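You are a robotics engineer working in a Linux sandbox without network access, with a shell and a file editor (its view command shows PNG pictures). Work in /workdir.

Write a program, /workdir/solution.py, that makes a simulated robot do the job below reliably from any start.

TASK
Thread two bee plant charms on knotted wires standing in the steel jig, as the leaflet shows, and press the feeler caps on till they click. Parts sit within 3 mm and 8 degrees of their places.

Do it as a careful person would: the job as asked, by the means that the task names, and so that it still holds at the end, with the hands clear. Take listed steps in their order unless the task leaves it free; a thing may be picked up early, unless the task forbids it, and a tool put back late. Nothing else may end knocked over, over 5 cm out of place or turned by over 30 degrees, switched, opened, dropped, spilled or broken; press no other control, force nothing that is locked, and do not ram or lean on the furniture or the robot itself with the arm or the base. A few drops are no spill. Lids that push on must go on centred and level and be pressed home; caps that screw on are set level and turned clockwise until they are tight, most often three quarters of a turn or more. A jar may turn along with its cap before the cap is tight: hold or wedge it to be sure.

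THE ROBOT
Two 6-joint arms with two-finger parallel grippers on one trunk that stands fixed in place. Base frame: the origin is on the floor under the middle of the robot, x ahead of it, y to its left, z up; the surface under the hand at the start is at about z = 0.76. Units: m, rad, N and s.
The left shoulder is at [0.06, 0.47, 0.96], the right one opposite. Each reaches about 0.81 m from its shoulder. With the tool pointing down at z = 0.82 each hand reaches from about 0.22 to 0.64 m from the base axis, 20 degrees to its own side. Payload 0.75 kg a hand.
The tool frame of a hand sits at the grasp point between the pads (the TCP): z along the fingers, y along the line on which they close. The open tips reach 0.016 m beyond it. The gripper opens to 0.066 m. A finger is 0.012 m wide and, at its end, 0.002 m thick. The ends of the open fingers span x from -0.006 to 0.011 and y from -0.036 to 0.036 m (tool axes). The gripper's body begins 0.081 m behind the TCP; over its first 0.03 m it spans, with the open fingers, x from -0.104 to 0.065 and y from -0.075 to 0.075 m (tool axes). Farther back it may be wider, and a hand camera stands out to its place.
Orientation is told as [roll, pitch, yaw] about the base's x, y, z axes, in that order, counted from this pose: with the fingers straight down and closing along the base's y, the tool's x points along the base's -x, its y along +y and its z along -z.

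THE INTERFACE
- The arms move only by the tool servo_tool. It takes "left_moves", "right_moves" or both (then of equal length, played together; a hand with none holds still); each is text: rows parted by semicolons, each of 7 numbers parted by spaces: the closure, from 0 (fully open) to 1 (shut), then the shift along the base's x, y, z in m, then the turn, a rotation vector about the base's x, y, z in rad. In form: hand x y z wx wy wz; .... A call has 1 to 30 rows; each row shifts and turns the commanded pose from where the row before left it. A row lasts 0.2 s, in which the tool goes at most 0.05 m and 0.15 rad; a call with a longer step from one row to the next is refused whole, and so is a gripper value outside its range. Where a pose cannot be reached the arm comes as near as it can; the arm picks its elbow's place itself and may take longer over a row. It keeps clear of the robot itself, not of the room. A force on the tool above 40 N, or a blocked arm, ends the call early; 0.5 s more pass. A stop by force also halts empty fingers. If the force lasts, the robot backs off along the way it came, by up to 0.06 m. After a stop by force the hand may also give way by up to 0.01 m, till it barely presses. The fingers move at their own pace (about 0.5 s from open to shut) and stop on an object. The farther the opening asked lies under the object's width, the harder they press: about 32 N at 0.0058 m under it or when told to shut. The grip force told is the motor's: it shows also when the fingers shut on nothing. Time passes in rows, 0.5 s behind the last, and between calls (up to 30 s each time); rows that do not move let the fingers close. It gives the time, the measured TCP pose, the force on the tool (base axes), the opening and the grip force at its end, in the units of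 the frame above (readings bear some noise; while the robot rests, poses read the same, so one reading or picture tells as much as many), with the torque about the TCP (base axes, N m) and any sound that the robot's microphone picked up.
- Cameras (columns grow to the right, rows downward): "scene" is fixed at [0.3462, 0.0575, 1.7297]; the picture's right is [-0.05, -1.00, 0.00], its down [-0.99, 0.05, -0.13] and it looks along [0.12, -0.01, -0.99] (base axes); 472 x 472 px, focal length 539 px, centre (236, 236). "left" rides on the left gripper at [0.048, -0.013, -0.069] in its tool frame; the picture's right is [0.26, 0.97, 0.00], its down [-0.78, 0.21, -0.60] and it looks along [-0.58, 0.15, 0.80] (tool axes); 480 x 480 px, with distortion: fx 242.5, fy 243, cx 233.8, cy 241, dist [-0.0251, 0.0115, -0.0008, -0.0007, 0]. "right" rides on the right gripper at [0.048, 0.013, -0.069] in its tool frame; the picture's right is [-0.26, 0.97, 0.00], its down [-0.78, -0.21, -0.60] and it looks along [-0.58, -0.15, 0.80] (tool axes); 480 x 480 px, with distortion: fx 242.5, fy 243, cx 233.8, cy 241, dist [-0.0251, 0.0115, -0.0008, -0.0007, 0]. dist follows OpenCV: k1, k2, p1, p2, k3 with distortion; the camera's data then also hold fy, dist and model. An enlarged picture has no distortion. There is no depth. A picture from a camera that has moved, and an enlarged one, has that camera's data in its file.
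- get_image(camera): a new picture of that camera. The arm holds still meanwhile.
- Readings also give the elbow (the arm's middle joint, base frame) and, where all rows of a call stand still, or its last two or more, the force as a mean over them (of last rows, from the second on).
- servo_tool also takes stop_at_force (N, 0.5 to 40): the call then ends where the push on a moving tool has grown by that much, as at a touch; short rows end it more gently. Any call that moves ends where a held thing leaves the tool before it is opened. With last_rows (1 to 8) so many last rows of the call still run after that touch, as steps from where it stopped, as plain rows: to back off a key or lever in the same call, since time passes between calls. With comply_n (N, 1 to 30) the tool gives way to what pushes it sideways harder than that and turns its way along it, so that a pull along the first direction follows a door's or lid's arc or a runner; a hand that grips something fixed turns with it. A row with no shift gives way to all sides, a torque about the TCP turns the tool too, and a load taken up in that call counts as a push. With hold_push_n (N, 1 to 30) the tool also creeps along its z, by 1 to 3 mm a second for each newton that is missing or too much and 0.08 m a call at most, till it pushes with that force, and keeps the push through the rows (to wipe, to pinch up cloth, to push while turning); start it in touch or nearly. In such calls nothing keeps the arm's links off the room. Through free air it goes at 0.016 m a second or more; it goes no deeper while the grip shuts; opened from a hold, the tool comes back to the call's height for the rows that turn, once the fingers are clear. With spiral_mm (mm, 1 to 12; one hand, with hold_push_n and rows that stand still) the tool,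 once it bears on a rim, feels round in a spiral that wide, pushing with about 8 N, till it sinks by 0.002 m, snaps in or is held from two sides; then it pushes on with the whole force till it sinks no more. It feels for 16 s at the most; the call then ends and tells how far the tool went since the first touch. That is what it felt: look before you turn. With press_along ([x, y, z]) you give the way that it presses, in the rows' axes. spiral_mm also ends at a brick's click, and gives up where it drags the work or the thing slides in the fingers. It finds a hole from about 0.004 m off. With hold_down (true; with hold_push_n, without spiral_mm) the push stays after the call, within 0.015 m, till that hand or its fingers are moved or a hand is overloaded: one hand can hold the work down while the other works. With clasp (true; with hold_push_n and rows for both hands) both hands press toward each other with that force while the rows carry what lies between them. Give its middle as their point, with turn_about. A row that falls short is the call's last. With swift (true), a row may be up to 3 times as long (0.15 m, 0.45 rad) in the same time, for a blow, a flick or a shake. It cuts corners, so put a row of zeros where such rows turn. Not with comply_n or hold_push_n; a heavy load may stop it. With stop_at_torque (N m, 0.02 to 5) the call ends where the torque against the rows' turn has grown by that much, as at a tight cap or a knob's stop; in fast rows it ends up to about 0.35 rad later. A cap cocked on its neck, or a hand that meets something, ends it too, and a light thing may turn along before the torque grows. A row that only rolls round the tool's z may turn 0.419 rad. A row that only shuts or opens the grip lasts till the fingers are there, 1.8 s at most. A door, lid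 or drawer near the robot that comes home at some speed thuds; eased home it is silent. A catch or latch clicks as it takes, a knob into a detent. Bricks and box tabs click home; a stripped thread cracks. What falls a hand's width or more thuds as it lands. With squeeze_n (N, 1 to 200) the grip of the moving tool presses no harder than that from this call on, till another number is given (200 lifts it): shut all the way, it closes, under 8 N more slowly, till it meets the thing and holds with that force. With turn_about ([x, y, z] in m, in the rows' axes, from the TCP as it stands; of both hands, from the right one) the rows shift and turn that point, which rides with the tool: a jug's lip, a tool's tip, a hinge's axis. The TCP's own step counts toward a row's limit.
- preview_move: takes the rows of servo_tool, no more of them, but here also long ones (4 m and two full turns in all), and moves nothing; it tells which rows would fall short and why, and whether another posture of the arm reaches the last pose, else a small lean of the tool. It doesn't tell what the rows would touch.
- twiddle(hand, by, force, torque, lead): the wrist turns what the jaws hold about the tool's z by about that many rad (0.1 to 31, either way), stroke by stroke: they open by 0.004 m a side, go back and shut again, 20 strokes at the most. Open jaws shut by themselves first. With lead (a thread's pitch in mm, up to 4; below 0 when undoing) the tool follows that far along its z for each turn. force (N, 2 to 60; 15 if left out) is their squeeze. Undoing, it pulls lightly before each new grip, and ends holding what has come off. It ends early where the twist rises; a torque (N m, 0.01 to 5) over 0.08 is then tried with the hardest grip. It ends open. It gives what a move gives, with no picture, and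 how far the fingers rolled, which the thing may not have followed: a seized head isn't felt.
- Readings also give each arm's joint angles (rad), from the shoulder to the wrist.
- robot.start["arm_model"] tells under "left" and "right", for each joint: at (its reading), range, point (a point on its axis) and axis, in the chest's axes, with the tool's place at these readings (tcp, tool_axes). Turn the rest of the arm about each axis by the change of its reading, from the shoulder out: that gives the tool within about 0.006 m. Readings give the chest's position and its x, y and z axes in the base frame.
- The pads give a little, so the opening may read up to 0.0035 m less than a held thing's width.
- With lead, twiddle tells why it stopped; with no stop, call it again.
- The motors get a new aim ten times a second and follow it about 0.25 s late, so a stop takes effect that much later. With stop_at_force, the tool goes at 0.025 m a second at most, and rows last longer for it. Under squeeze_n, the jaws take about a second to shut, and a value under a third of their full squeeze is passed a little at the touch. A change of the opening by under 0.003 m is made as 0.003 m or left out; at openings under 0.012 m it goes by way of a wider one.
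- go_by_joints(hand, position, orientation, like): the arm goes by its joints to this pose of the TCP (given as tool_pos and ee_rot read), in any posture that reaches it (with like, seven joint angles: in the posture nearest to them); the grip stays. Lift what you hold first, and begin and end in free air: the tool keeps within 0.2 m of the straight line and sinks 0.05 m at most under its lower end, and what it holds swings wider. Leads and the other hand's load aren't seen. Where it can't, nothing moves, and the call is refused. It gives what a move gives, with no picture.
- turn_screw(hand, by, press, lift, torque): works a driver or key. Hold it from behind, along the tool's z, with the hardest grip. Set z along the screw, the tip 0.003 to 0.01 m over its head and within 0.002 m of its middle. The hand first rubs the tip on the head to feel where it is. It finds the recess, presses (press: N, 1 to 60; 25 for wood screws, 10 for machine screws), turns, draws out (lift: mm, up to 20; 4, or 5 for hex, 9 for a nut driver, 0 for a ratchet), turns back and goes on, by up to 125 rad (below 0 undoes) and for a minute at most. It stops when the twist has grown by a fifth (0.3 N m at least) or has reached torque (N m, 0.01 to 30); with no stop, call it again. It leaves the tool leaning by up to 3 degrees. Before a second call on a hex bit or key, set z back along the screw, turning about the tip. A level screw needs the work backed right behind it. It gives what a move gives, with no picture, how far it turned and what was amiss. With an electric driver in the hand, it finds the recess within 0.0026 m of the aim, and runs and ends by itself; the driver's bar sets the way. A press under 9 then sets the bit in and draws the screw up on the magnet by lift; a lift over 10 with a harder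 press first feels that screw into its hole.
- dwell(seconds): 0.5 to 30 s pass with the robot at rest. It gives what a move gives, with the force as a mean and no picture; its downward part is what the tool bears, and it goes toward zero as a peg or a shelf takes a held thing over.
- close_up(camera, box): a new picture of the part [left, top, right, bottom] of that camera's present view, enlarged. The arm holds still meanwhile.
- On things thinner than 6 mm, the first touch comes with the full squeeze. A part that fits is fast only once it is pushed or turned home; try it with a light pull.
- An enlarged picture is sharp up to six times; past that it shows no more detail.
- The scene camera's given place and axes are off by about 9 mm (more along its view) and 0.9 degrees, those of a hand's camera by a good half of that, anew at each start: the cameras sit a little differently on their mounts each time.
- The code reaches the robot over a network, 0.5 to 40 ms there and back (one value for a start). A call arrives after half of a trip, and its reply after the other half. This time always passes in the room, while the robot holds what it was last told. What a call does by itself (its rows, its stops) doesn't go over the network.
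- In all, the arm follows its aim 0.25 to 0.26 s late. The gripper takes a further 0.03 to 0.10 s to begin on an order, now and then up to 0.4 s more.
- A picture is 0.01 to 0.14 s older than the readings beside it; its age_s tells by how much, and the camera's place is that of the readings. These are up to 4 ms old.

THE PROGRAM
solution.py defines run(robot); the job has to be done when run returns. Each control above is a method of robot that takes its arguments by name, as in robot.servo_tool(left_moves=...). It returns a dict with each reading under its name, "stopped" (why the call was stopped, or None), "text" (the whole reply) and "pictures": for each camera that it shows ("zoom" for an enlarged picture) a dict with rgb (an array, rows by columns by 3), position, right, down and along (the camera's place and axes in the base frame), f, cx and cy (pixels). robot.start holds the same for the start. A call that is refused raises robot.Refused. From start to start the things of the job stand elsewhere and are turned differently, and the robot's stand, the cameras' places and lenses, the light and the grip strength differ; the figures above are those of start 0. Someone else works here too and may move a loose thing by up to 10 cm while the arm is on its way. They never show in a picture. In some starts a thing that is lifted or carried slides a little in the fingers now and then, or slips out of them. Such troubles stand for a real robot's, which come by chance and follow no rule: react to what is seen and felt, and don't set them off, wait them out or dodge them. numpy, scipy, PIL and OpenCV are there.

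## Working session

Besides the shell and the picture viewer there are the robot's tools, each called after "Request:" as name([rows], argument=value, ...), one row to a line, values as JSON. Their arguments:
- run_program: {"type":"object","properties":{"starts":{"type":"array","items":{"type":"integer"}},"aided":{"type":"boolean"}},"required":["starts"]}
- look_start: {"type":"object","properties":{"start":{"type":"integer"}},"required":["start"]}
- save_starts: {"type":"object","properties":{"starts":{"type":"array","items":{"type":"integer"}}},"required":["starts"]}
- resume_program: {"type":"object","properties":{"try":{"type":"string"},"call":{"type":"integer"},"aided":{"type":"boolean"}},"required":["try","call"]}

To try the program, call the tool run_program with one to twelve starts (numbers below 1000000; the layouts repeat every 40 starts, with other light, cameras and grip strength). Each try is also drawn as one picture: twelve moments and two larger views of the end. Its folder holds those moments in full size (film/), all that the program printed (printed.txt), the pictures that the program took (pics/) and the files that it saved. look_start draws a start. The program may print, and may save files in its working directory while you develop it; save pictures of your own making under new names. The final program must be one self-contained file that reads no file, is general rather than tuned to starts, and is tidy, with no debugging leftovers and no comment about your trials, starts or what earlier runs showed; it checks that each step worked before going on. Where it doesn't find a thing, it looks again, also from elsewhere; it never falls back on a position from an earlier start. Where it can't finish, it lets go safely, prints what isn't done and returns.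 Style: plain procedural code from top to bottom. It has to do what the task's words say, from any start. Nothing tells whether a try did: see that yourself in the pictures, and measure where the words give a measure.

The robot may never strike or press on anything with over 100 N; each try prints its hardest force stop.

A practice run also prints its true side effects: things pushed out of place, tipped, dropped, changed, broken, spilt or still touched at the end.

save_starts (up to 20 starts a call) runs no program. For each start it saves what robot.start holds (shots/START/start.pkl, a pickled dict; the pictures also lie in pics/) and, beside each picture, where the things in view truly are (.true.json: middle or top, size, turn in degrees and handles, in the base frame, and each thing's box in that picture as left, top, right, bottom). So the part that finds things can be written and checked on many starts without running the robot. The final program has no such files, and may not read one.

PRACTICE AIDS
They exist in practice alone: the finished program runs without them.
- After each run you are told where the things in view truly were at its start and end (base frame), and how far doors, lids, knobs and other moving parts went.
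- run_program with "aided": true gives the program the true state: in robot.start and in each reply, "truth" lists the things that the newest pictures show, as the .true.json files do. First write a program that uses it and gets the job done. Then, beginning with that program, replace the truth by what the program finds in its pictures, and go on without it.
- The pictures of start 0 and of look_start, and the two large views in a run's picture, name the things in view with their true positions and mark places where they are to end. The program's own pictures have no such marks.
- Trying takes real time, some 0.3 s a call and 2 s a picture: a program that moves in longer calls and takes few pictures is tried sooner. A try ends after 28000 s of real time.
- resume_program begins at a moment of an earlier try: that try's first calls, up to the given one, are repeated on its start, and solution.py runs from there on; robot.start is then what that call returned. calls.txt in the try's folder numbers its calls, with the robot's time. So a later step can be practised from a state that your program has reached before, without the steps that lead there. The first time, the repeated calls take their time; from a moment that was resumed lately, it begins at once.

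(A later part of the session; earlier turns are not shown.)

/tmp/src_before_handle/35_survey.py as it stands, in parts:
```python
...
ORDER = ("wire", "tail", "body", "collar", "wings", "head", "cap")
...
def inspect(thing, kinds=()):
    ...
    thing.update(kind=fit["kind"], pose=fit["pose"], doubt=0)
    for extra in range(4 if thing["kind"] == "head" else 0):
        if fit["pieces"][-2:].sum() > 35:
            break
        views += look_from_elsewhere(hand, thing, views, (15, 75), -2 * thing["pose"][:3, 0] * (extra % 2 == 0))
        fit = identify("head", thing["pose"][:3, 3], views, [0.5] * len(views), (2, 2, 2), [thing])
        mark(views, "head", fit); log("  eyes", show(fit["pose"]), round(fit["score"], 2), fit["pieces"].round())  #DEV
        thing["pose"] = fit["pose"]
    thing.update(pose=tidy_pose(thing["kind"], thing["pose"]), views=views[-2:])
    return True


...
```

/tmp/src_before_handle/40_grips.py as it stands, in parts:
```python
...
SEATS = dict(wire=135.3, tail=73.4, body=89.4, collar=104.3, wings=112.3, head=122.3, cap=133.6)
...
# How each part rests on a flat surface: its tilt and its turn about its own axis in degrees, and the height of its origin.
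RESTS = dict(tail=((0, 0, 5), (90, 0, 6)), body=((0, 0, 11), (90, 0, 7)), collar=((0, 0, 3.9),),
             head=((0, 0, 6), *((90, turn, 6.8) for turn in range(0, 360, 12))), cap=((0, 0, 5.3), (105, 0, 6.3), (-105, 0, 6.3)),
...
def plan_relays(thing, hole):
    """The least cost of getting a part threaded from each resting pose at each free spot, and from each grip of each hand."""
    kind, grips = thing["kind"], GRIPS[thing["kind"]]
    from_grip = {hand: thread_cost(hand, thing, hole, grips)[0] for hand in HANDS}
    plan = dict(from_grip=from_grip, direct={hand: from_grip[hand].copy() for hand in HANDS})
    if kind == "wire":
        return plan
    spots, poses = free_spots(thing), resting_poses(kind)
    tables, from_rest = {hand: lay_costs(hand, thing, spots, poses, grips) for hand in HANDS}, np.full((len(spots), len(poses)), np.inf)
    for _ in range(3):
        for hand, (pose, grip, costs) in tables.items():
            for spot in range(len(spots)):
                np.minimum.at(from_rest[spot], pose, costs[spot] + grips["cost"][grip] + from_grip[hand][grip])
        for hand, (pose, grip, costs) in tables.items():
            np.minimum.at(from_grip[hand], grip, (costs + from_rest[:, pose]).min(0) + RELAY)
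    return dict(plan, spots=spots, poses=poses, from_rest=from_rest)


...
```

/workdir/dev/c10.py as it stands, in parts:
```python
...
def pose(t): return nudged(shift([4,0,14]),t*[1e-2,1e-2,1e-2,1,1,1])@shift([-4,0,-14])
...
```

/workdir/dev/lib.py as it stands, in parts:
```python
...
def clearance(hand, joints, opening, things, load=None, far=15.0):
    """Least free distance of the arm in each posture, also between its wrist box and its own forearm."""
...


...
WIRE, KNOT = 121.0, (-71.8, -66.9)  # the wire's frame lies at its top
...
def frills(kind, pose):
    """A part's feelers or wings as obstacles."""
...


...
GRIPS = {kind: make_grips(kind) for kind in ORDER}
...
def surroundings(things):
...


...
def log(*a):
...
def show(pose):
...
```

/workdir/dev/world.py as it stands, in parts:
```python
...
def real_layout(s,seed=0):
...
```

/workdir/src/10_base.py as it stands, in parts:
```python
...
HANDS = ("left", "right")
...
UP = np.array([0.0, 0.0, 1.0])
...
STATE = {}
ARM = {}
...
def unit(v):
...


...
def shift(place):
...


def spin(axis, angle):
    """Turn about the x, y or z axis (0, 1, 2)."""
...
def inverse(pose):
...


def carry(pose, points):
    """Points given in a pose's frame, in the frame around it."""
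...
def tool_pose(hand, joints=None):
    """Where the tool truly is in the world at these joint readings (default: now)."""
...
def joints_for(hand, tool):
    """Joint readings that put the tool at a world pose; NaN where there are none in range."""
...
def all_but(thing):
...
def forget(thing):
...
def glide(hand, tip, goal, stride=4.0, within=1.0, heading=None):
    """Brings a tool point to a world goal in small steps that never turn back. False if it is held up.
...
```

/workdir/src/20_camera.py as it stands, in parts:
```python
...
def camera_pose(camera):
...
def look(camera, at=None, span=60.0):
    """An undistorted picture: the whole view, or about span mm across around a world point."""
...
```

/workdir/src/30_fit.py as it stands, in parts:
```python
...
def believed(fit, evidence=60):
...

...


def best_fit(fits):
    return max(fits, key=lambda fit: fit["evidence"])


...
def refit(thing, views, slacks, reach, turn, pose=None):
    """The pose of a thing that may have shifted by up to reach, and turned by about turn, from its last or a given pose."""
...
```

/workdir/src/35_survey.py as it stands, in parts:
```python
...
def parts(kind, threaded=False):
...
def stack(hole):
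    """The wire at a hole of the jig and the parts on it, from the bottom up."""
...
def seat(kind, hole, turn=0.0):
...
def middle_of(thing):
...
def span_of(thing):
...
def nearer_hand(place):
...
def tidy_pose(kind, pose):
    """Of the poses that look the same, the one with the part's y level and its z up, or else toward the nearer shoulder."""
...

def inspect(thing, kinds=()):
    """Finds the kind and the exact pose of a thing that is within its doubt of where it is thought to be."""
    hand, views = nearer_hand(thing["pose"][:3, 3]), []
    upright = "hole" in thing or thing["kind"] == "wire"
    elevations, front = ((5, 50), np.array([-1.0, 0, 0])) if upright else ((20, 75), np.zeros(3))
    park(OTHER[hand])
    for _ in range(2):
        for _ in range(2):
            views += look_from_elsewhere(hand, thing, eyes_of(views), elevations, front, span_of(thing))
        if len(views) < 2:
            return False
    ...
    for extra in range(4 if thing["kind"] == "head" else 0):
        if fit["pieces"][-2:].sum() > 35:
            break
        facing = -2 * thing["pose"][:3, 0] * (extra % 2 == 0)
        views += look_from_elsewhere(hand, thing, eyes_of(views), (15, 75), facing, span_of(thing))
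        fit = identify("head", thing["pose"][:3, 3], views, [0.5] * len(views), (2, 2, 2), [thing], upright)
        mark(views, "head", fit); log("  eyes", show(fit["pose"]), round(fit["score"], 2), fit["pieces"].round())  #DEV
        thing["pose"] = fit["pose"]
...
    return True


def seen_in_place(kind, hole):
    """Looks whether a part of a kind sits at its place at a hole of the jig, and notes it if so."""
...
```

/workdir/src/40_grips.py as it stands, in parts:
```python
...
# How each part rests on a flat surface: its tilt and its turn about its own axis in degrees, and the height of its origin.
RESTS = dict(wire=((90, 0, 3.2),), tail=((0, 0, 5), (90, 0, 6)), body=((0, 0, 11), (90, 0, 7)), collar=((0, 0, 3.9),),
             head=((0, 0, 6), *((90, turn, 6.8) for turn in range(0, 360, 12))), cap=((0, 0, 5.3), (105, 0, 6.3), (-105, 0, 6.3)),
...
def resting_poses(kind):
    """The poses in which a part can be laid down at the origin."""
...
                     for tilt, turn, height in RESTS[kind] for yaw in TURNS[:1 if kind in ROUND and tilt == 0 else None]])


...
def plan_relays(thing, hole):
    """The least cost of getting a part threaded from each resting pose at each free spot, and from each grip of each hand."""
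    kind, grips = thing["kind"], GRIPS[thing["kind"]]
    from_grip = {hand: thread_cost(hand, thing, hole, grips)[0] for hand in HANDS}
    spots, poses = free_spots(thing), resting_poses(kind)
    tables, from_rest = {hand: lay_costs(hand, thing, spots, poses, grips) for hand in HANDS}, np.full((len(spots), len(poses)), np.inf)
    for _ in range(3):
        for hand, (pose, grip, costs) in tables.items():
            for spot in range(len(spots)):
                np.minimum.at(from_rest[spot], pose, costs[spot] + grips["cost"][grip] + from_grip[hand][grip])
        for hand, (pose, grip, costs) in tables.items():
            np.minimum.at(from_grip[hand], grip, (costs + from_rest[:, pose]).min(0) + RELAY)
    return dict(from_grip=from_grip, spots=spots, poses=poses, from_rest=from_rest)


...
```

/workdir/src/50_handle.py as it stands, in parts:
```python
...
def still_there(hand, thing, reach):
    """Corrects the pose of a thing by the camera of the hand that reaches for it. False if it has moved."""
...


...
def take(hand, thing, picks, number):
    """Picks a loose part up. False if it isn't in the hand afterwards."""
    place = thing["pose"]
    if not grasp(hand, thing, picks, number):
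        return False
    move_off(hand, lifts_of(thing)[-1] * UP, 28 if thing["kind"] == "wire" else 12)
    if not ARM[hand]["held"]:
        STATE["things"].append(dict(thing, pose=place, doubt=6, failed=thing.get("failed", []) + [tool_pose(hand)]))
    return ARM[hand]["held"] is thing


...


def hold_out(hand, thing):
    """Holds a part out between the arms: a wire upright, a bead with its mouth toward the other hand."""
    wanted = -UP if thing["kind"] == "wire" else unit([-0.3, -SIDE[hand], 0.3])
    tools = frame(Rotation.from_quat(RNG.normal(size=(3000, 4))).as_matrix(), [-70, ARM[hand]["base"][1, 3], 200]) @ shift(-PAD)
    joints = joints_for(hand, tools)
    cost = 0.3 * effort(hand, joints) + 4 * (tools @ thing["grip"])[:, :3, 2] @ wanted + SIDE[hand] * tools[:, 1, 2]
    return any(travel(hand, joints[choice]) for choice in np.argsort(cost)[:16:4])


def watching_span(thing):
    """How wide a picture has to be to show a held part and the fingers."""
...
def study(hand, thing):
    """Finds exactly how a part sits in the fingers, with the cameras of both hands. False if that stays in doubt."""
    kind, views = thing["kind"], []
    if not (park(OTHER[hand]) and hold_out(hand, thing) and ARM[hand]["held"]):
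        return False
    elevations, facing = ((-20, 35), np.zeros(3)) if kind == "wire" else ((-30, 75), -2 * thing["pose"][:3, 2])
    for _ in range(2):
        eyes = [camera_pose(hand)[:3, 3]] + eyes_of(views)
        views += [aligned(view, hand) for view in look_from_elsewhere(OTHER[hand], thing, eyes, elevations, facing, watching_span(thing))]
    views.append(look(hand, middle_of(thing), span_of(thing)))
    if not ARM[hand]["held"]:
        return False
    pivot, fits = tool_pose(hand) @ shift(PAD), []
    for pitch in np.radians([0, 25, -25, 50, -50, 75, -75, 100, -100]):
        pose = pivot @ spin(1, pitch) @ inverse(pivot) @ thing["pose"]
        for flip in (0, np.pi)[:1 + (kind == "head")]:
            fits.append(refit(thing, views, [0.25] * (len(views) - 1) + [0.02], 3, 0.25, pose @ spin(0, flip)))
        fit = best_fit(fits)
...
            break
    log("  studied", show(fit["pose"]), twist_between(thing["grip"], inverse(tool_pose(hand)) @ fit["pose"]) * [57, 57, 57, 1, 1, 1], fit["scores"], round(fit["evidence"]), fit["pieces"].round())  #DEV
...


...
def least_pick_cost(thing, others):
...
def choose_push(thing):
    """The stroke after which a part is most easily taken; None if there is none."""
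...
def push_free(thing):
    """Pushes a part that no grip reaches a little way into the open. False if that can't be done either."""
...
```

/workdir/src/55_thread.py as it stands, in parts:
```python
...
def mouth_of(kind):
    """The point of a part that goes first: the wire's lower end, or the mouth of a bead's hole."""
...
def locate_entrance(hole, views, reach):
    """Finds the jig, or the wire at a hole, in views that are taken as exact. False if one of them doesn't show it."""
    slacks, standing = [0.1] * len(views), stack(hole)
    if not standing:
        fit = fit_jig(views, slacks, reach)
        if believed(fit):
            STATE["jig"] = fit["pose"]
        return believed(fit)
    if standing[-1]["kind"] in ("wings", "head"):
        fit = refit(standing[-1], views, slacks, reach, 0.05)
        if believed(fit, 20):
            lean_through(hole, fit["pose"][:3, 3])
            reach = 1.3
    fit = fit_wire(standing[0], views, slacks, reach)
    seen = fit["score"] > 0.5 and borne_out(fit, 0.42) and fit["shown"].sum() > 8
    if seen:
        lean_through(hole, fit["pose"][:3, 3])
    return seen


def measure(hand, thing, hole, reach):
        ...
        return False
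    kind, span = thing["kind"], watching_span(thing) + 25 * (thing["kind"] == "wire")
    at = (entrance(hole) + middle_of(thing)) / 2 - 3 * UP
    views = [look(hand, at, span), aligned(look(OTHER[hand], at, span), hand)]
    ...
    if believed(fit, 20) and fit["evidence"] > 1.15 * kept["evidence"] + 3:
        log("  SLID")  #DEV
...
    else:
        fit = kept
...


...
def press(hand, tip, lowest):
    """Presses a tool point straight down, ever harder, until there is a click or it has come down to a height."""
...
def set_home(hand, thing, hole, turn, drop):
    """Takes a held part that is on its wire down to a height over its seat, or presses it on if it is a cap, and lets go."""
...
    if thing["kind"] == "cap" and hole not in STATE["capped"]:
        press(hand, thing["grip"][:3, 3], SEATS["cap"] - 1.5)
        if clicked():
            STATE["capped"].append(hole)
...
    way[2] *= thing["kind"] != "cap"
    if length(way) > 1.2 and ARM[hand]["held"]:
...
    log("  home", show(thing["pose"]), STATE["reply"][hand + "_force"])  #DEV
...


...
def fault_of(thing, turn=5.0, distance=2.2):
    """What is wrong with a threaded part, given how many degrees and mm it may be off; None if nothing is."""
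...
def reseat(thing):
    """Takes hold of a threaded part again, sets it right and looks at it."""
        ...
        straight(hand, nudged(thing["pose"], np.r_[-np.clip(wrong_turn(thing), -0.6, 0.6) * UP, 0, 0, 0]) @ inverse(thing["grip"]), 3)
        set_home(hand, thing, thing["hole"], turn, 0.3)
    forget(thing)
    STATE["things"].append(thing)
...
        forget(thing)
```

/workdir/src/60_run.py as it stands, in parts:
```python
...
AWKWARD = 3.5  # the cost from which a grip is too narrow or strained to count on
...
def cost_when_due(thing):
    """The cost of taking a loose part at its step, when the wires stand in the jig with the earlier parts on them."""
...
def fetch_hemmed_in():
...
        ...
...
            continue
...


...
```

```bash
    """Moves those loose parts into the open that would be out of reach once both wires stand in the jig."""
    for kind in ("body", "wings", "head", "cap"):
        for attempt in range(6):
            for thing in find_parts(kind):
                if thing.get("judged") is not thing["pose"]:
                    thing.update(judged=thing["pose"], hemmed=cost_when_due(thing) > AWKWARD, stuck=False)
            hemmed = [thing for thing in parts(kind) if thing["hemmed"] and not thing["stuck"]]
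            if not hemmed:
                break
            thing = hemmed[0]
            picks = {hand: pick_cost(hand, thing, all_but(thing)) for hand in HANDS}
            cost, hand, number = best_pick(picks, dict.fromkeys(HANDS, 0))
            log("HEMMED", kind, show(thing["pose"]), cost)  #DEV
            if cost > AWKWARD + attempt and push_free(thing):
                continue
            if not np.isfinite(cost):
                thing["stuck"] = True
            elif take(hand, thing, picks, number):
                study(hand, thing)
                if ARM[hand]["held"] and not lay_down(hand, int(hand == "right")):
                    return False
    for thing in STATE["things"]:
        thing["stuck"] = False
    return True


def hindrance(wire, hole):
    """How hard the parts that are still hemmed in would be to take with this wire standing at this hole."""
    after = all_but(wire) + [dict(kind="wire", pose=seat("wire", hole))]
    return sum(min(least_pick_cost(thing, [other for other in after if other is not thing]), 10)
               for thing in STATE["things"] if thing.get("hemmed"))


def choose_next(kind, plans):
    """Which loose part of a kind goes to which hole next: cost, hand, grip's number, part, hole, and all grips' costs."""
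    options = []
    for thing in parts(kind):
        picks = {hand: pick_cost(hand, thing, all_but(thing)) for hand in HANDS}
        for hole in open_holes(kind):
            if hole not in plans:
                plans[hole] = plan_relays(thing, hole)["from_grip"]
            options.append((*best_pick(picks, plans[hole]), thing, hole, picks))

    def total(option):
        rest = [other[0] for other in options if other[3] is not option[3] and other[4] != option[4]]
        extra = hindrance(option[3], option[4]) if kind == "wire" and rest else 0
        return 1.05 * min(option[0], 40) + min(rest + [20]) + extra

    log("options", [(round(option[0], 1), option[1], option[3]["pose"][:2, 3].round(), option[4]) for option in options])  #DEV
    return min(options, key=total)


def add_part(kind):
    """Gets one more part of a kind to its place. False if it can't."""
    done, plans = len(parts(kind, True)), {}
    for attempt in range(12):
        if not find_parts(kind) or len(parts(kind, True)) > done:
            break
        cost, hand, number, thing, hole, picks = choose_next(kind, plans)
        if kind != "wire" and picks[hand][0][number] + (cost > 30) * 99 > AWKWARD + attempt and push_free(thing):
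            continue
        if not np.isfinite(cost):
            thing["doubt"] = 2
        elif take(hand, thing, picks, number):
            for _ in range(6 if kind == "wire" else 2):
                if not ARM[hand]["held"] or not study(hand, thing):
                    continue
                (cost,), (turn,) = thread_cost(hand, thing, hole, present_grip(thing))
                log("direct", cost)  #DEV
                if cost > 4 + attempt + 9 * (kind == "wire") or thread(hand, thing, hole, turn):
                    break
            if ARM[hand]["held"] and (kind == "wire" or not lay_down(hand, hole)):
                break
        if len(parts(kind, True)) > done:
            break
    return len(parts(kind, True)) > done


def set_right(kind):
    """Corrects the threaded parts of a kind where they don't sit as they should."""
    for hole in (0, 1):
        for _ in range(3):
            for thing in parts(kind, True):
                if thing["hole"] == hole and fault_of(thing) and not reseat(thing):
                    find_parts(kind)


def assemble():
    """The leaflet's steps in their order, each for both charms. Ends early at a step that can't be done."""
    for kind in ORDER:
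        while len(parts(kind, True)) < 2:
            log("=====", kind, len(parts(kind, True)), round(time.process_time()))  #DEV
            if (kind == "wire" and not fetch_hemmed_in()) or not add_part(kind):
                return
            set_right(kind)
    for _ in range(2):
        for kind in ("cap", "wings", "head"):
            for thing in parts(kind, True):
                inspect(thing)
            set_right(kind)
        if not any(thing.get("grip") is not None for thing in STATE["things"]):
            break


def stand_back():
    """Sets down what a hand still holds and takes both hands clear."""
    for hand in HANDS:
        if ARM[hand]["held"]:
            lay_down(hand, 0)
    for hand in HANDS * 2:
        park(hand)


def report():
    faults = ["%d of 2 are in place: %s" % (len(parts(kind, True)), NAMES[kind]) for kind in ORDER if len(parts(kind, True)) < 2]
    faults += ["a %s %s" % (NAMES[thing["kind"]], fault_of(thing, 8, 3)) for thing in stack(0) + stack(1) if fault_of(thing, 8, 3)]
    print("Not done: " + "; ".join(faults) if faults else "Both charms are threaded and their caps have clicked on.")


def run(robot):
    wake(robot)
    try:
        if prepare():
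            assemble()
        else:
            print("The board was not seen well enough to start.")
    except robot.Refused as refusal:
        print("The robot refused a call:", refusal)
    stand_back()
    report()
EOF
cat > src/dev_run.py <<'EOF'
main = run
def run(robot):
    try:
        main(robot)
        for hole in (0, 1):
            for t in stack(hole): log("END", t["kind"], show(t["pose"]))
        log("cpu", time.process_time())
    except Exception:
        import traceback; log(traceback.format_exc()); raise
    finally:
        for t in STATE["things"]: t.pop("views", None)
        dump()
EOF
sed -i 's/STATE.update(robot=robot, things=\[\], heard="", /STATE.update(robot=robot, things=[], capped=[], heard="", /' src/20_camera.py
./build.sh && python -m pyflakes solution.py 2>/dev/null | head
```

```text
(no output)
```

```bash
cd /workdir; wc -l src/*; python - <<'EOF'
def sub(f,a,b,n=1):
    s=open(f).read(); assert s.count(a)>=1,(f,a); open(f,'w').write(s.replace(a,b) if n==0 else s.replace(a,b,n))
sub('src/30_fit.py','''def best_fit(fits):''','''def borne_out(fit, score):
    """Whether each view that should show a fair length of the outline does so."""
    return ((fit["scores"] > score) | (fit["shown"] < 7)).all()


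def best_fit(fits):''')
sub('src/50_handle.py','''    views = thing["views"] + [look(hand, middle_of(thing), span_of(thing))]
    fit = refit(thing, views, [0.7, 0.7, 0.02], reach, 0.04)
    if fit["shown"][2] > 10 and fit["scores"][2] < 0.45:
        return False
    thing["pose"] = fit["pose"]
    return True
''','''    fit = refit(thing, [look(hand, middle_of(thing), span_of(thing))], [0.02], reach, 0.03)
    if believed(fit, 8):
        sight = unit(middle_of(thing) - camera_pose(hand)[:3, 3])
        thing["pose"] = shift(sight * ((middle_of(thing) - middle_of(dict(thing, pose=fit["pose"]))) @ sight)) @ fit["pose"]
    return borne_out(fit, 0.48)
''')
sub('src/50_handle.py','''        if believed(fit) and fit["scores"].min() > 0.5:
            break
''','''        if believed(fit, 40) and borne_out(fit, 0.5):
            break
''')
sub('src/50_handle.py','''    if believed(fit):
        thing.update(pose=fit["pose"], grip=inverse(tool_pose(hand)) @ fit["pose"])
    return believed(fit) and len(views) > 1''','''    if believed(fit, 40):
        regard_as(hand, fit["pose"])
    return believed(fit, 40) and len(views) > 1''')
sub('src/50_handle.py','''def hold_out(''','''def regard_as(hand, pose):
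    """Takes the held part to be at a world pose."""
    ARM[hand]["held"].update(pose=pose, grip=inverse(tool_pose(hand)) @ pose)


def hold_out(''')
sub('src/35_survey.py','def inspect(thing, kinds=(), hand=None):','def inspect(thing, kinds=()):')
sub('src/35_survey.py','hand, views = hand or nearer_hand(','hand, views = nearer_hand(')
sub('src/35_survey.py','''    thing.update(pose=tidy_pose(thing["kind"], thing["pose"]), views=views[-2:])''','''    thing["pose"] = tidy_pose(thing["kind"], thing["pose"])''')
f='src/55_thread.py'
sub(f,'''fit["score"] > 0.5 and ((fit["scores"] > 0.42) | (fit["shown"] < 6)).all() and fit["shown"].sum() > 8''','''fit["score"] > 0.5 and borne_out(fit, 0.42) and fit["shown"].sum() > 8''')
sub(f,'''    kind, span = thing["kind"], watching_span(thing) + 25 * (thing["kind"] == "wire")
''','''    if not ARM[hand]["held"]:
        return False
    kind, span = thing["kind"], watching_span(thing) + 25 * (thing["kind"] == "wire")
''')
sub(f,'''        log("  SLID")  #DEV
        thing.update(pose=fit["pose"], grip=inverse(tool_pose(hand)) @ fit["pose"])
''','''        log("  SLID")  #DEV
        regard_as(hand, fit["pose"])
''')
sub(f,'''    rest, origin = seat(thing["kind"], hole, turn), thing["grip"][:3, 3]
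''','''    rest, mouth = seat(thing["kind"], hole, turn), mouth_of(thing["kind"])
''')
sub(f,'press(hand, origin, SEATS','press(hand, thing["grip"][:3, 3], SEATS')
sub(f,'''    way = rest[:3, 3] + drop * UP - thing["pose"][:3, 3]
''','''    way = carry(rest, mouth) + drop * UP - carry(thing["pose"], mouth)
''')
sub(f,'glide(hand, origin, thing["pose"][:3, 3] + way, 5, 1.0)','glide(hand, carry(thing["grip"], mouth), carry(thing["pose"], mouth) + way, 5, 1.0)')
sub(f,'''            thing.update(pose=fit["pose"], grip=inverse(tool_pose(hand)) @ fit["pose"])
        turn =''','''            regard_as(hand, fit["pose"])
        turn =''')
sub(f,'''        set_home(hand, thing, thing["hole"], turn, 0.3)
    forget(thing)
    return seen_in_place(thing["kind"], thing["hole"])
''','''        set_home(hand, thing, thing["hole"], turn, 0.3)
    forget(thing)
    STATE["things"].append(thing)
    thing["doubt"] = 2
    if not inspect(thing) and thing is stack(thing["hole"])[-1]:
        forget(thing)
''')
f='src/60_run.py'
sub(f,'''        if kind != "wire" and picks[hand][0][number] + (cost > 30) * 99 > AWKWARD + attempt and push_free(thing):
''','''        narrow = not np.isfinite(cost) or picks[hand][0][number] > AWKWARD + attempt
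        if narrow and kind != "wire" and push_free(thing):
''')
s=open(f).read()
a=s.index('def set_right'); b=s.index('def stand_back')
s=s[:a]+'''def set_right(kind):
    """Corrects the threaded parts of a kind where they don't sit as they should. True if any had to be touched."""
    touched = False
    for _ in range(3):
        for thing in parts(kind, True):
            if fault_of(thing):
                reseat(thing)
                touched = True
    return touched


def assemble():
    """The leaflet's steps in their order, each for both charms. Ends early at a step that can't be done."""
    for kind in ORDER:
        for _ in range(4):
            if len(parts(kind, True)) < 2:
                log("=====", kind, len(parts(kind, True)), round(time.process_time()))  #DEV
                if (kind == "wire" and not fetch_hemmed_in()) or not add_part(kind):
                    return
                set_right(kind)
        if len(parts(kind, True)) < 2:
            return
    for _ in range(3):
        touched = False
        for kind in ("cap", "wings", "head"):
            for thing in parts(kind, True):
                thing["doubt"] = 1
                inspect(thing)
            touched |= set_right(kind)
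        if not touched:
            break


'''+s[b:]
open(f,'w').write(s)
f='src/40_grips.py'
sub(f,'''RESTS = dict(tail=''','''RESTS = dict(wire=((90, 0, 3.2),), tail=''')
sub(f,'''    return np.array([shift(height * UP) @ spin(2, yaw) @ spin(1, np.radians(tilt)) @ spin(2, np.radians(turn))
''','''    middle = shift(-np.mean(KNOT) * UP * (kind == "wire"))
    return np.array([shift(height * UP) @ spin(2, yaw) @ spin(1, np.radians(tilt)) @ spin(2, np.radians(turn)) @ middle
''')
sub(f,'''    plan = dict(from_grip=from_grip, direct={hand: from_grip[hand].copy() for hand in HANDS})
    if kind == "wire":
        return plan
''','')
sub(f,'return dict(plan, spots=spots,','return dict(from_grip=from_grip, spots=spots,')
EOF
./build.sh; cat > dev/p3.py <<'EOF'
from world import *
import sys,time
for s in eval(sys.argv[1]):
    th=real_layout(s); STATE['capped']=[]
    for thing in th[6:]:
        t0=time.time(); c=cost_when_due(thing)
        if c<=AWKWARD: continue
        out='%d %s %s due %.1f'%(s,thing['kind'],show(thing['pose']),c)
        for k in range(4):
            now=least_pick_cost(thing,all_but(thing)); out+=' | now %.1f'%now
            if now<=AWKWARD+k: break
            p=choose_push(thing)
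            if p is None: out+=' NO PUSH'; break
            thing['pose']=p[4]; out+=' push %s %.1f way %s -> %s'%(p[1],p[0],p[3][:2].round(),p[4][:2,3].round())
        print(out,'t %.0f'%(time.time()-t0),flush=True)
        if now<8: thing['pose']=shift([-300,0,0])@thing['pose']
EOF
cd dev; (OMP_NUM_THREADS=1 python p3.py "range(0,10)" > o1 2>&1 &) ; OMP_NUM_THREADS=1 python p3.py "range(10,20)" > o2 2>&1; sleep 45; cat o1 o2
```

```text
   324 src/10_base.py
   155 src/15_room.py
   284 src/20_camera.py
   139 src/25_shapes.py
   240 src/30_fit.py
   213 src/35_survey.py
   180 src/40_grips.py
   239 src/50_handle.py
   173 src/55_thread.py
   162 src/60_run.py
    31 src/dev_hooks.py
    12 src/dev_run.py
  2152 total
0 wings [93.   48.79  7.22] yaw -178.5 tilt 107.8 due inf | now inf NO PUSH t 1
1 cap [ 94.35 129.5    5.64] yaw 4.7 tilt 87.1 due inf | now inf push left 1.4 way [  4. -11.] -> [ 95. 125.] | now inf push left 1.6 way [  4. -11.] -> [ 96. 122.] | now inf push left 0.8 way [  2. -12.] -> [ 98. 117.] | now inf push left -0.6 way [ -4. -24.] -> [100. 109.] t 4
2 wings [-94.24 -14.49   5.08] yaw 10.0 tilt 111.0 due 4.5 | now 4.5 push right -1.4 way [  4. -24.] -> [-98. -32.] | now 3.5 t 10
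4 head [104.34  31.34   6.07] yaw -12.1 tilt 179.2 due inf | now 2.7 t 1
5 wings [68. 28. 16.] yaw -160.0 tilt 0.0 due inf | now 2.4 t 0
6 wings [ 93.06 133.41   4.74] yaw -88.9 tilt 90.3 due inf | now inf push left 0.6 way [  1. -24.] -> [ 94. 131.] | now inf push left 2.8 way [ -2. -24.] -> [ 92. 128.] | now inf push left 3.2 way [  2. -12.] -> [ 91. 125.] | now inf push left 2.8 way [ -2. -12.] -> [ 92. 122.] t 4
6 wings [-91.79  25.83   6.52] yaw 177.9 tilt 109.8 due inf | now inf push right -0.4 way [ -7. -10.] -> [-94.  20.] | now 4.8 push right -1.1 way [ -4. -24.] -> [-99.  12.] | now 2.0 t 19
7 wings [  94.52 -159.7     6.41] yaw 177.7 tilt 100.2 due inf | now inf push right -0.4 way [13. 20.] -> [  99. -151.] | now 7.1 push right -1.7 way [22. 10.] -> [ 114. -145.] | now inf push right -1.1 way [14. 20.] -> [ 122. -130.] | now inf push right 0.1 way [11. 21.] -> [ 126. -121.] t 6
8 body [98.  64.   7.3] yaw 175.2 tilt 95.0 due inf | now inf NO PUSH t 1
11 wings [ 75.97 -23.1   15.  ] yaw 161.0 tilt 2.0 due inf | now 1.7 t 0
12 wings [77.74 25.44 15.15] yaw 53.0 tilt 18.0 due inf | now inf push right 0.5 way [8. 9.] -> [81. 29.] | now inf push right -0.1 way [ 5. 24.] -> [83. 47.] | now inf push right 1.1 way [-1. 12.] -> [84. 54.] | now inf push right 1.6 way [-8. 23.] -> [82. 66.] t 4
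13 head [70.17  2.8  16.15] yaw -154.9 tilt 0.4 due inf | now 1.3 t 1
15 cap [ 74.74 -23.59  16.4 ] yaw -163.6 tilt 111.8 due inf | now 2.7 t 1
16 wings [ 93.25 -38.63   6.03] yaw -7.9 tilt 110.0 due inf | now inf NO PUSH t 1
18 cap [ 95.92 129.64   5.89] yaw -38.3 tilt 82.8 due inf | now inf NO PUSH t 1
```

```bash
cd /workdir/dev; cat > p4.py <<'EOF'
from world import *
import sys,time,lib
CASES=[(0,93,49),(1,94,129),(6,93,133),(7,94,-160),(8,98,64),(12,77,25),(16,93,-38),(18,96,130),(9,95,None),(6,-92,26)]
for s,x,y in CASES:
    th=real_layout(s); c=[t for t in th[6:] if abs(t['pose'][0,3]-x)<5 and (y is None or abs(t['pose'][1,3]-y)<6)]
    if not c: continue
    thing=c[0]; kind=thing['kind']; G=GRIPS[kind]; P=thing['pose']
    print('==',s,kind,'real' if thing.get('real') else 'syn',P[:3,3],'z',P[:3,2],'y',P[:3,1],'yb',ARM['left']['base'][1,3])
    rest=[t for t in th[2:] if t is not thing]
    own=np.vstack([frills(kind,P)])
    for hand in HANDS:
      for w in np.unique(G['width']):
        out=[]
        for name,others in (('none',rest),('blocks',rest+th[:2])):
          things=np.vstack([surroundings(others),own]); row=[]
          for pad in ((0,0,.5),(2,0,.3),(-2,0,.3),(3.5,0,1.5),(-3.5,0,1.5),(5,0,1.5),(-5,0,1.5)):
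            tools=P@inverse(shift(pad)@G['grip'][G['width']==w]); tools=tools[(tools[:,2,2]<.1)&(abs(tools[:,2,1])<.5)]
            J=np.array([joints_for(hand,shift(l*UP)@tools) for l in (0,5,12,22,35)]); ok=~np.isnan(J).any((0,2))
            row.append(clearance(hand,J[:,ok],w+3.5,things).min(0).max() if ok.any() else -99)
          out.append(np.round([row[0],max(row[1:3]),max(row[3:5]),max(row[5:])],1))
        if max(out[0])>-4: print('   ',hand,'w',w,'none',out[0],'blocks',out[1])
EOF
OMP_NUM_THREADS=1 python p4.py
```

```text
== 0 wings real [93.   48.79  7.22] z [ 0.89  0.35 -0.31] y [-0.33  0.94  0.11] yb -50.0
    left w 7 none [-3.5 -2.9 -2.6 -2.1] blocks [-10.3  -8.8  -7.8  -9. ]
    left w 8 none [-2.1 -1.1 -0.4  0.6] blocks [-17.6 -16.8 -16.8 -16.1]
    left w 16 none [-3.7 -3.1 -1.4 -0.8] blocks [-13.  -12.  -10.5 -11. ]
    left w 17 none [-2.8 -1.8 -0.6  0.4] blocks [-6.1 -6.2 -5.7 -5.6]
    left w 18 none [-2.9 -2.1 -0.4  0.4] blocks [-12.2 -11.7 -11.5 -11.7]
== 1 cap real [ 94.35 129.5    5.64] z [-0.15  0.99  0.05] y [ 0.79  0.15 -0.59] yb 50.0
    left w 11 none [-3.7 -3.4 -3.  -2.1] blocks [-3.7 -3.4 -3.  -2.1]
    left w 13 none [-2.1 -1.3  0.2  1.1] blocks [-2.1 -1.3  0.2  1.1]
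== 6 wings real [ 93.06 133.41   4.74] z [ 1.    0.05 -0.01] y [-0.05  0.99 -0.16] yb 50.0
    left w 8 none [-4.4 -3.6 -2.9 -2.8] blocks [-4.7 -3.6 -2.9 -2.8]
    left w 17 none [-4.  -3.5 -3.6 -3.7] blocks [-4.  -3.5 -3.6 -3.7]
    left w 55 none [-4.1 -3.8 -2.3 -1.6] blocks [-14.3 -14.7 -15.4 -15.2]
== 7 wings real [  94.52 -159.7     6.41] z [ 0.72  0.67 -0.18] y [-0.65  0.74  0.17] yb -50.0
    right w 7 none [-2.4 -2.4 -1.1 -0.8] blocks [-2.4 -2.4 -1.1 -0.8]
    right w 55 none [-3.8 -3.3 -1.5 -0.3] blocks [-3.8 -3.3 -1.5 -0.3]
== 8 body syn [98.  64.   7.3] z [-0.99  0.08 -0.09] y [0.08 1.   0.  ] yb 50.0
    left w 15 none [-2.2 -1.3  0.5  1.3] blocks [-14.3 -13.9 -12.  -10.9]
    right w 15 none [-2.2 -3.4 -3.3 -4.1] blocks [-4.3 -3.9 -3.3 -4.1]
== 12 wings syn [77.74 25.44 15.15] z [-0.25  0.19  0.95] y [-0.76  0.57 -0.31] yb 50.0
    left w 9 none [-3.1 -1.3  0.5  1.9] blocks [ -9.5 -10.9 -10.9 -10.9]
== 16 wings syn [ 93.25 -38.63   6.03] z [ 0.92  0.21 -0.34] y [ 0.18 -0.98 -0.12] yb 50.0
    right w 55 none [-3.3 -2.9 -1.3 -0.7] blocks [-10.5  -8.5  -7.5  -6.1]
== 18 cap real [ 95.92 129.64   5.89] z [-0.69 -0.71  0.13] y [-0.39  0.51  0.76] yb 50.0
    left w 11 none [-2.5 -3.  -2.2 -1.4] blocks [-2.5 -3.  -2.2 -1.4]
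    left w 13 none [-1.2 -0.7  0.9  1.5] blocks [-1.3 -1.6 -0.1  0.5]
== 9 cap real [  93.98 -147.78    5.96] z [ 0.19 -0.97  0.16] y [-0.6   0.01  0.8 ] yb -50.0
    right w 11 none [-4.  -4.2 -3.8 -3.3] blocks [-4.  -4.2 -3.8 -3.3]
    right w 13 none [-3.7 -2.7 -2.  -1.4] blocks [-3.7 -2.7 -2.  -1.4]
== 6 wings real [-91.79  25.83   6.52] z [-0.9  -0.27 -0.34] y [-0.24  0.96 -0.11] yb 50.0
    left w 7 none [-3.  -3.  -2.5 -2.6] blocks [-3.  -3.  -2.5 -2.6]
    left w 8 none [-1.4 -1.3 -0.7 -0.7] blocks [-1.4 -1.3 -0.7 -0.7]
    left w 16 none [-3.9 -3.4 -2.6 -2.1] blocks [-3.9 -3.4 -2.6 -2.1]
    left w 17 none [-2.8 -3.  -1.6 -0.9] blocks [-2.8 -3.  -1.6 -0.9]
    left w 18 none [-2.  -2.  -0.7 -0.1] blocks [-2.  -2.  -0.7 -0.1]
    left w 55 none [-1.3 -1.5 -0.2  0.6] blocks [-1.3 -1.5 -0.2  0.6]
    right w 7 none [-3.5 -3.5 -2.7 -2.5] blocks [-3.5 -3.5 -2.7 -2.5]
    right w 8 none [-1.4 -1.3 -0.7 -0.5] blocks [-1.4 -1.3 -0.7 -0.5]
    right w 16 none [-4.  -3.6 -3.2 -2.9] blocks [-4.  -3.6 -3.2 -2.9]
    right w 17 none [-2.8 -3.  -1.4 -0.6] blocks [-2.8 -3.  -1.4 -0.6]
    right w 18 none [-1.6 -1.8 -0.6  0.3] blocks [-1.6 -1.8 -0.6  0.3]
    right w 55 none [-1.3 -1.5 -0.2  0.2] blocks [-1.3 -1.5 -0.2  0.2]
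```

```bash
cd /workdir; cat > dev/lint.py <<'EOF'
import ast,builtins,sys,symtable
src=open(sys.argv[1] if len(sys.argv)>1 else '/workdir/solution.py').read()
top=symtable.symtable(src,'s','exec'); known={s.get_name() for s in top.get_symbols() if s.is_assigned() or s.is_imported() or s.is_namespace()}|set(dir(builtins)); used=set()
def walk(t):
    for s in t.get_symbols():
        if s.is_referenced() and (s.is_global() or t is top):
            used.add(s.get_name())
            if s.get_name() not in known: print('undefined',s.get_name(),'in',t.get_name())
    for c in t.get_children(): walk(c)
walk(top); print('unused',sorted(known-used-set(dir(builtins))))
EOF
python dev/lint.py; grep -n "sweep\|\"views\"" src/*.py | cut -c1-140
```

```text
unused ['make_grips', 'make_shape']
src/15_room.py:66:    centres, radii = arm_balls(other, np.array([ARM[other]["joints"], *ARM[other]["sweep"]]), ARM[other]["opening"])
src/20_camera.py:232:        ARM[hand] = dict(base=base, offsets=np.zeros(6), closure=0.0, held=None, sweep=[], play=PLAY.copy(),
src/55_thread.py:23:    ARM[hand]["sweep"] = [joints for joints in postures if not np.isnan(joints[0])]
src/55_thread.py:28:    ARM[hand]["sweep"] = []
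src/dev_run.py:11:        for t in STATE["things"]: t.pop("views", None)
```

Request:
run_program(starts=[3,10])

```text
start 3: the program ran to its end; ended at 1214 s after 673 calls; force stops 0; side effects: bee body0 is still touched; picture: runs/026_start3/film.png
truly, at the start (base frame, m): tail bead middle [0.445, 0.055, 0.78], turned -90.0 degrees; striped body bead middle [0.394, 0.065, 0.767], turned 104.0 degrees; collar bead middle [0.445, 0.105, 0.779], turned -90.0 degrees; eyelet with wings middle [0.363, 0.069, 0.769], turned 67.0 degrees; eyed head bead middle [0.512, -0.188, 0.776], turned -39.0 degrees; knotted twin wire middle [0.548, -0.146, 0.832], turned -90.0 degrees; tail bead middle [0.445, -0.155, 0.78], turned -90.0 degrees; striped body bead middle [0.485, -0.236, 0.781], turned -147.0 degrees; collar bead middle [0.445, -0.205, 0.779], turned -90.0 degrees; eyelet with wings middle [0.387, -0.109, 0.764], turned -36.0 degrees; eyed head bead middle [0.355, -0.002, 0.766], turned -85.0 degrees; feeler cap middle [0.49, 0.05, 0.774], turned 111.0 degrees; feeler cap middle [0.531, -0.239, 0.774], turned -80.0 degrees; threading jig middle [0.505, -0.05, 0.784], turned -90.0 degrees; pin board middle [0.495, -0.05, 0.777], turned -90.0 degrees; vise jaw middle [0.329, 0.47, 0.824], slid to 0.01 (shut 0.0, open 0.03)
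truly, at the end (base frame, m): tail bead middle [0.504, -0.015, 0.833], turned -62.0 degrees; striped body bead middle [0.299, 0.279, 1.021], turned -84.0 degrees; collar bead middle [0.445, 0.105, 0.779], turned -90.0 degrees; eyelet with wings middle [0.363, 0.069, 0.769], turned 67.0 degrees; eyed head bead middle [0.512, -0.188, 0.776], turned -39.0 degrees; striped body bead middle [0.504, -0.083, 0.848], turned -140.0 degrees; collar bead middle [0.445, -0.205, 0.779], turned -90.0 degrees; eyelet with wings middle [0.387, -0.109, 0.764], turned -36.0 degrees; eyed head bead middle [0.355, -0.002, 0.766], turned -85.0 degrees; feeler cap middle [0.49, 0.05, 0.774], turned 111.0 degrees; feeler cap middle [0.531, -0.239, 0.774], turned -80.0 degrees; vise jaw middle [0.329, 0.47, 0.824], slid to 0.01 (shut 0.0, open 0.03); vise crank middle [0.278, 0.47, 0.792], turned to 900.0 degrees (shut 0.0, open 2690.0); wire bending jig middle [0.53, 0.49, 0.794], turned -80.0 degrees; pair of wings middle [0.636, 0.224, 0.765], turned -87.0 degrees; wing dish middle [0.655, 0.225, 0.771], turned -90.0 degrees
truly, parts that move: vise jaw slides from 0 (shut) to 30 (open) mm: 10 at the start, 10 to 10 on the way, 10 at the end; vise crank turns from 0 (shut) to 2690 (open) degrees: 900 at the start, 900 to 900 on the way, 900 at the end; tool drawer slides from 0 (shut) to 320 (open) mm: 0 at the start, 0 to 0 on the way, 0 at the end; pliers handle turns from 0 (shut) to 34 (open) degrees: 0 at the start, 0 to 0 on the way, 0 at the end
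Not done: 1 of 2 are in place: body bead; 0 of 2 are in place: collar bead; 0 of 2 are in place: pair of wings; 0 of 2 are in place: head bead; 0 of 2 are in place: feeler cap; a wire is 24.8 mm from its place

start 10: the program ran to its end; ended at 1825 s after 857 calls; force stops 0; side effects: none; picture: runs/026_start10/film.png
truly, at the start (base frame, m): knotted twin wire middle [0.548, 0.046, 0.832], turned -90.0 degrees; tail bead middle [0.445, 0.055, 0.78], turned -90.0 degrees; striped body bead middle [0.563, 0.01, 0.781], turned 119.0 degrees; collar bead middle [0.445, 0.105, 0.779], turned -90.0 degrees; eyelet with wings middle [0.386, 0.104, 0.764], turned -33.0 degrees; eyed head bead middle [0.53, 0.193, 0.766], turned 40.0 degrees; knotted twin wire middle [0.548, -0.146, 0.832], turned -90.0 degrees; tail bead middle [0.445, -0.155, 0.78], turned -90.0 degrees; striped body bead middle [0.57, -0.068, 0.781], turned -11.0 degrees; collar bead middle [0.445, -0.205, 0.779], turned -90.0 degrees; eyelet with wings middle [0.38, -0.04, 0.764], turned -38.0 degrees; eyed head bead middle [0.526, -0.207, 0.776], turned 50.0 degrees; feeler cap middle [0.399, 0.023, 0.766], turned 98.0 degrees; feeler cap middle [0.362, -0.23, 0.764], turned 168.0 degrees; threading jig middle [0.505, -0.05, 0.784], turned -90.0 degrees; pin board middle [0.495, -0.05, 0.777], turned -90.0 degrees
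truly, at the end (base frame, m): knotted twin wire middle [0.499, -0.022, 0.834], turned -157.0 degrees; tail bead middle [0.602, -0.003, 0.765], turned -104.0 degrees; striped body bead middle [0.563, 0.01, 0.781], turned 119.0 degrees; collar bead middle [0.445, 0.105, 0.779], turned -90.0 degrees; eyelet with wings middle [0.386, 0.104, 0.764], turned -33.0 degrees; eyed head bead middle [0.53, 0.193, 0.766], turned 40.0 degrees; tail bead middle [0.499, -0.092, 0.833], turned -169.0 degrees; collar bead middle [0.445, -0.205, 0.779], turned -90.0 degrees; eyelet with wings middle [0.38, -0.04, 0.764], turned -38.0 degrees; feeler cap middle [0.399, 0.023, 0.766], turned 98.0 degrees; feeler cap middle [0.362, -0.23, 0.764], turned 168.0 degrees; vise jaw middle [0.329, 0.47, 0.824], slid to 0.01 (shut 0.0, open 0.03); vise crank middle [0.278, 0.47, 0.792], turned to 900.0 degrees (shut 0.0, open 2690.0); wire bending jig middle [0.53, 0.49, 0.794], turned -80.0 degrees; pair of wings middle [0.636, 0.224, 0.765], turned -87.0 degrees; wing dish middle [0.655, 0.225, 0.771], turned -90.0 degrees
truly, parts that move: vise jaw slides from 0 (shut) to 30 (open) mm: 10 at the start, 10 to 10 on the way, 10 at the end; vise crank turns from 0 (shut) to 2690 (open) degrees: 900 at the start, 900 to 900 on the way, 900 at the end
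Not done: 1 of 2 are in place: tail bead; 0 of 2 are in place: body bead; 0 of 2 are in place: collar bead; 0 of 2 are in place: pair of wings; 0 of 2 are in place: head bead; 0 of 2 are in place: feeler cap
```

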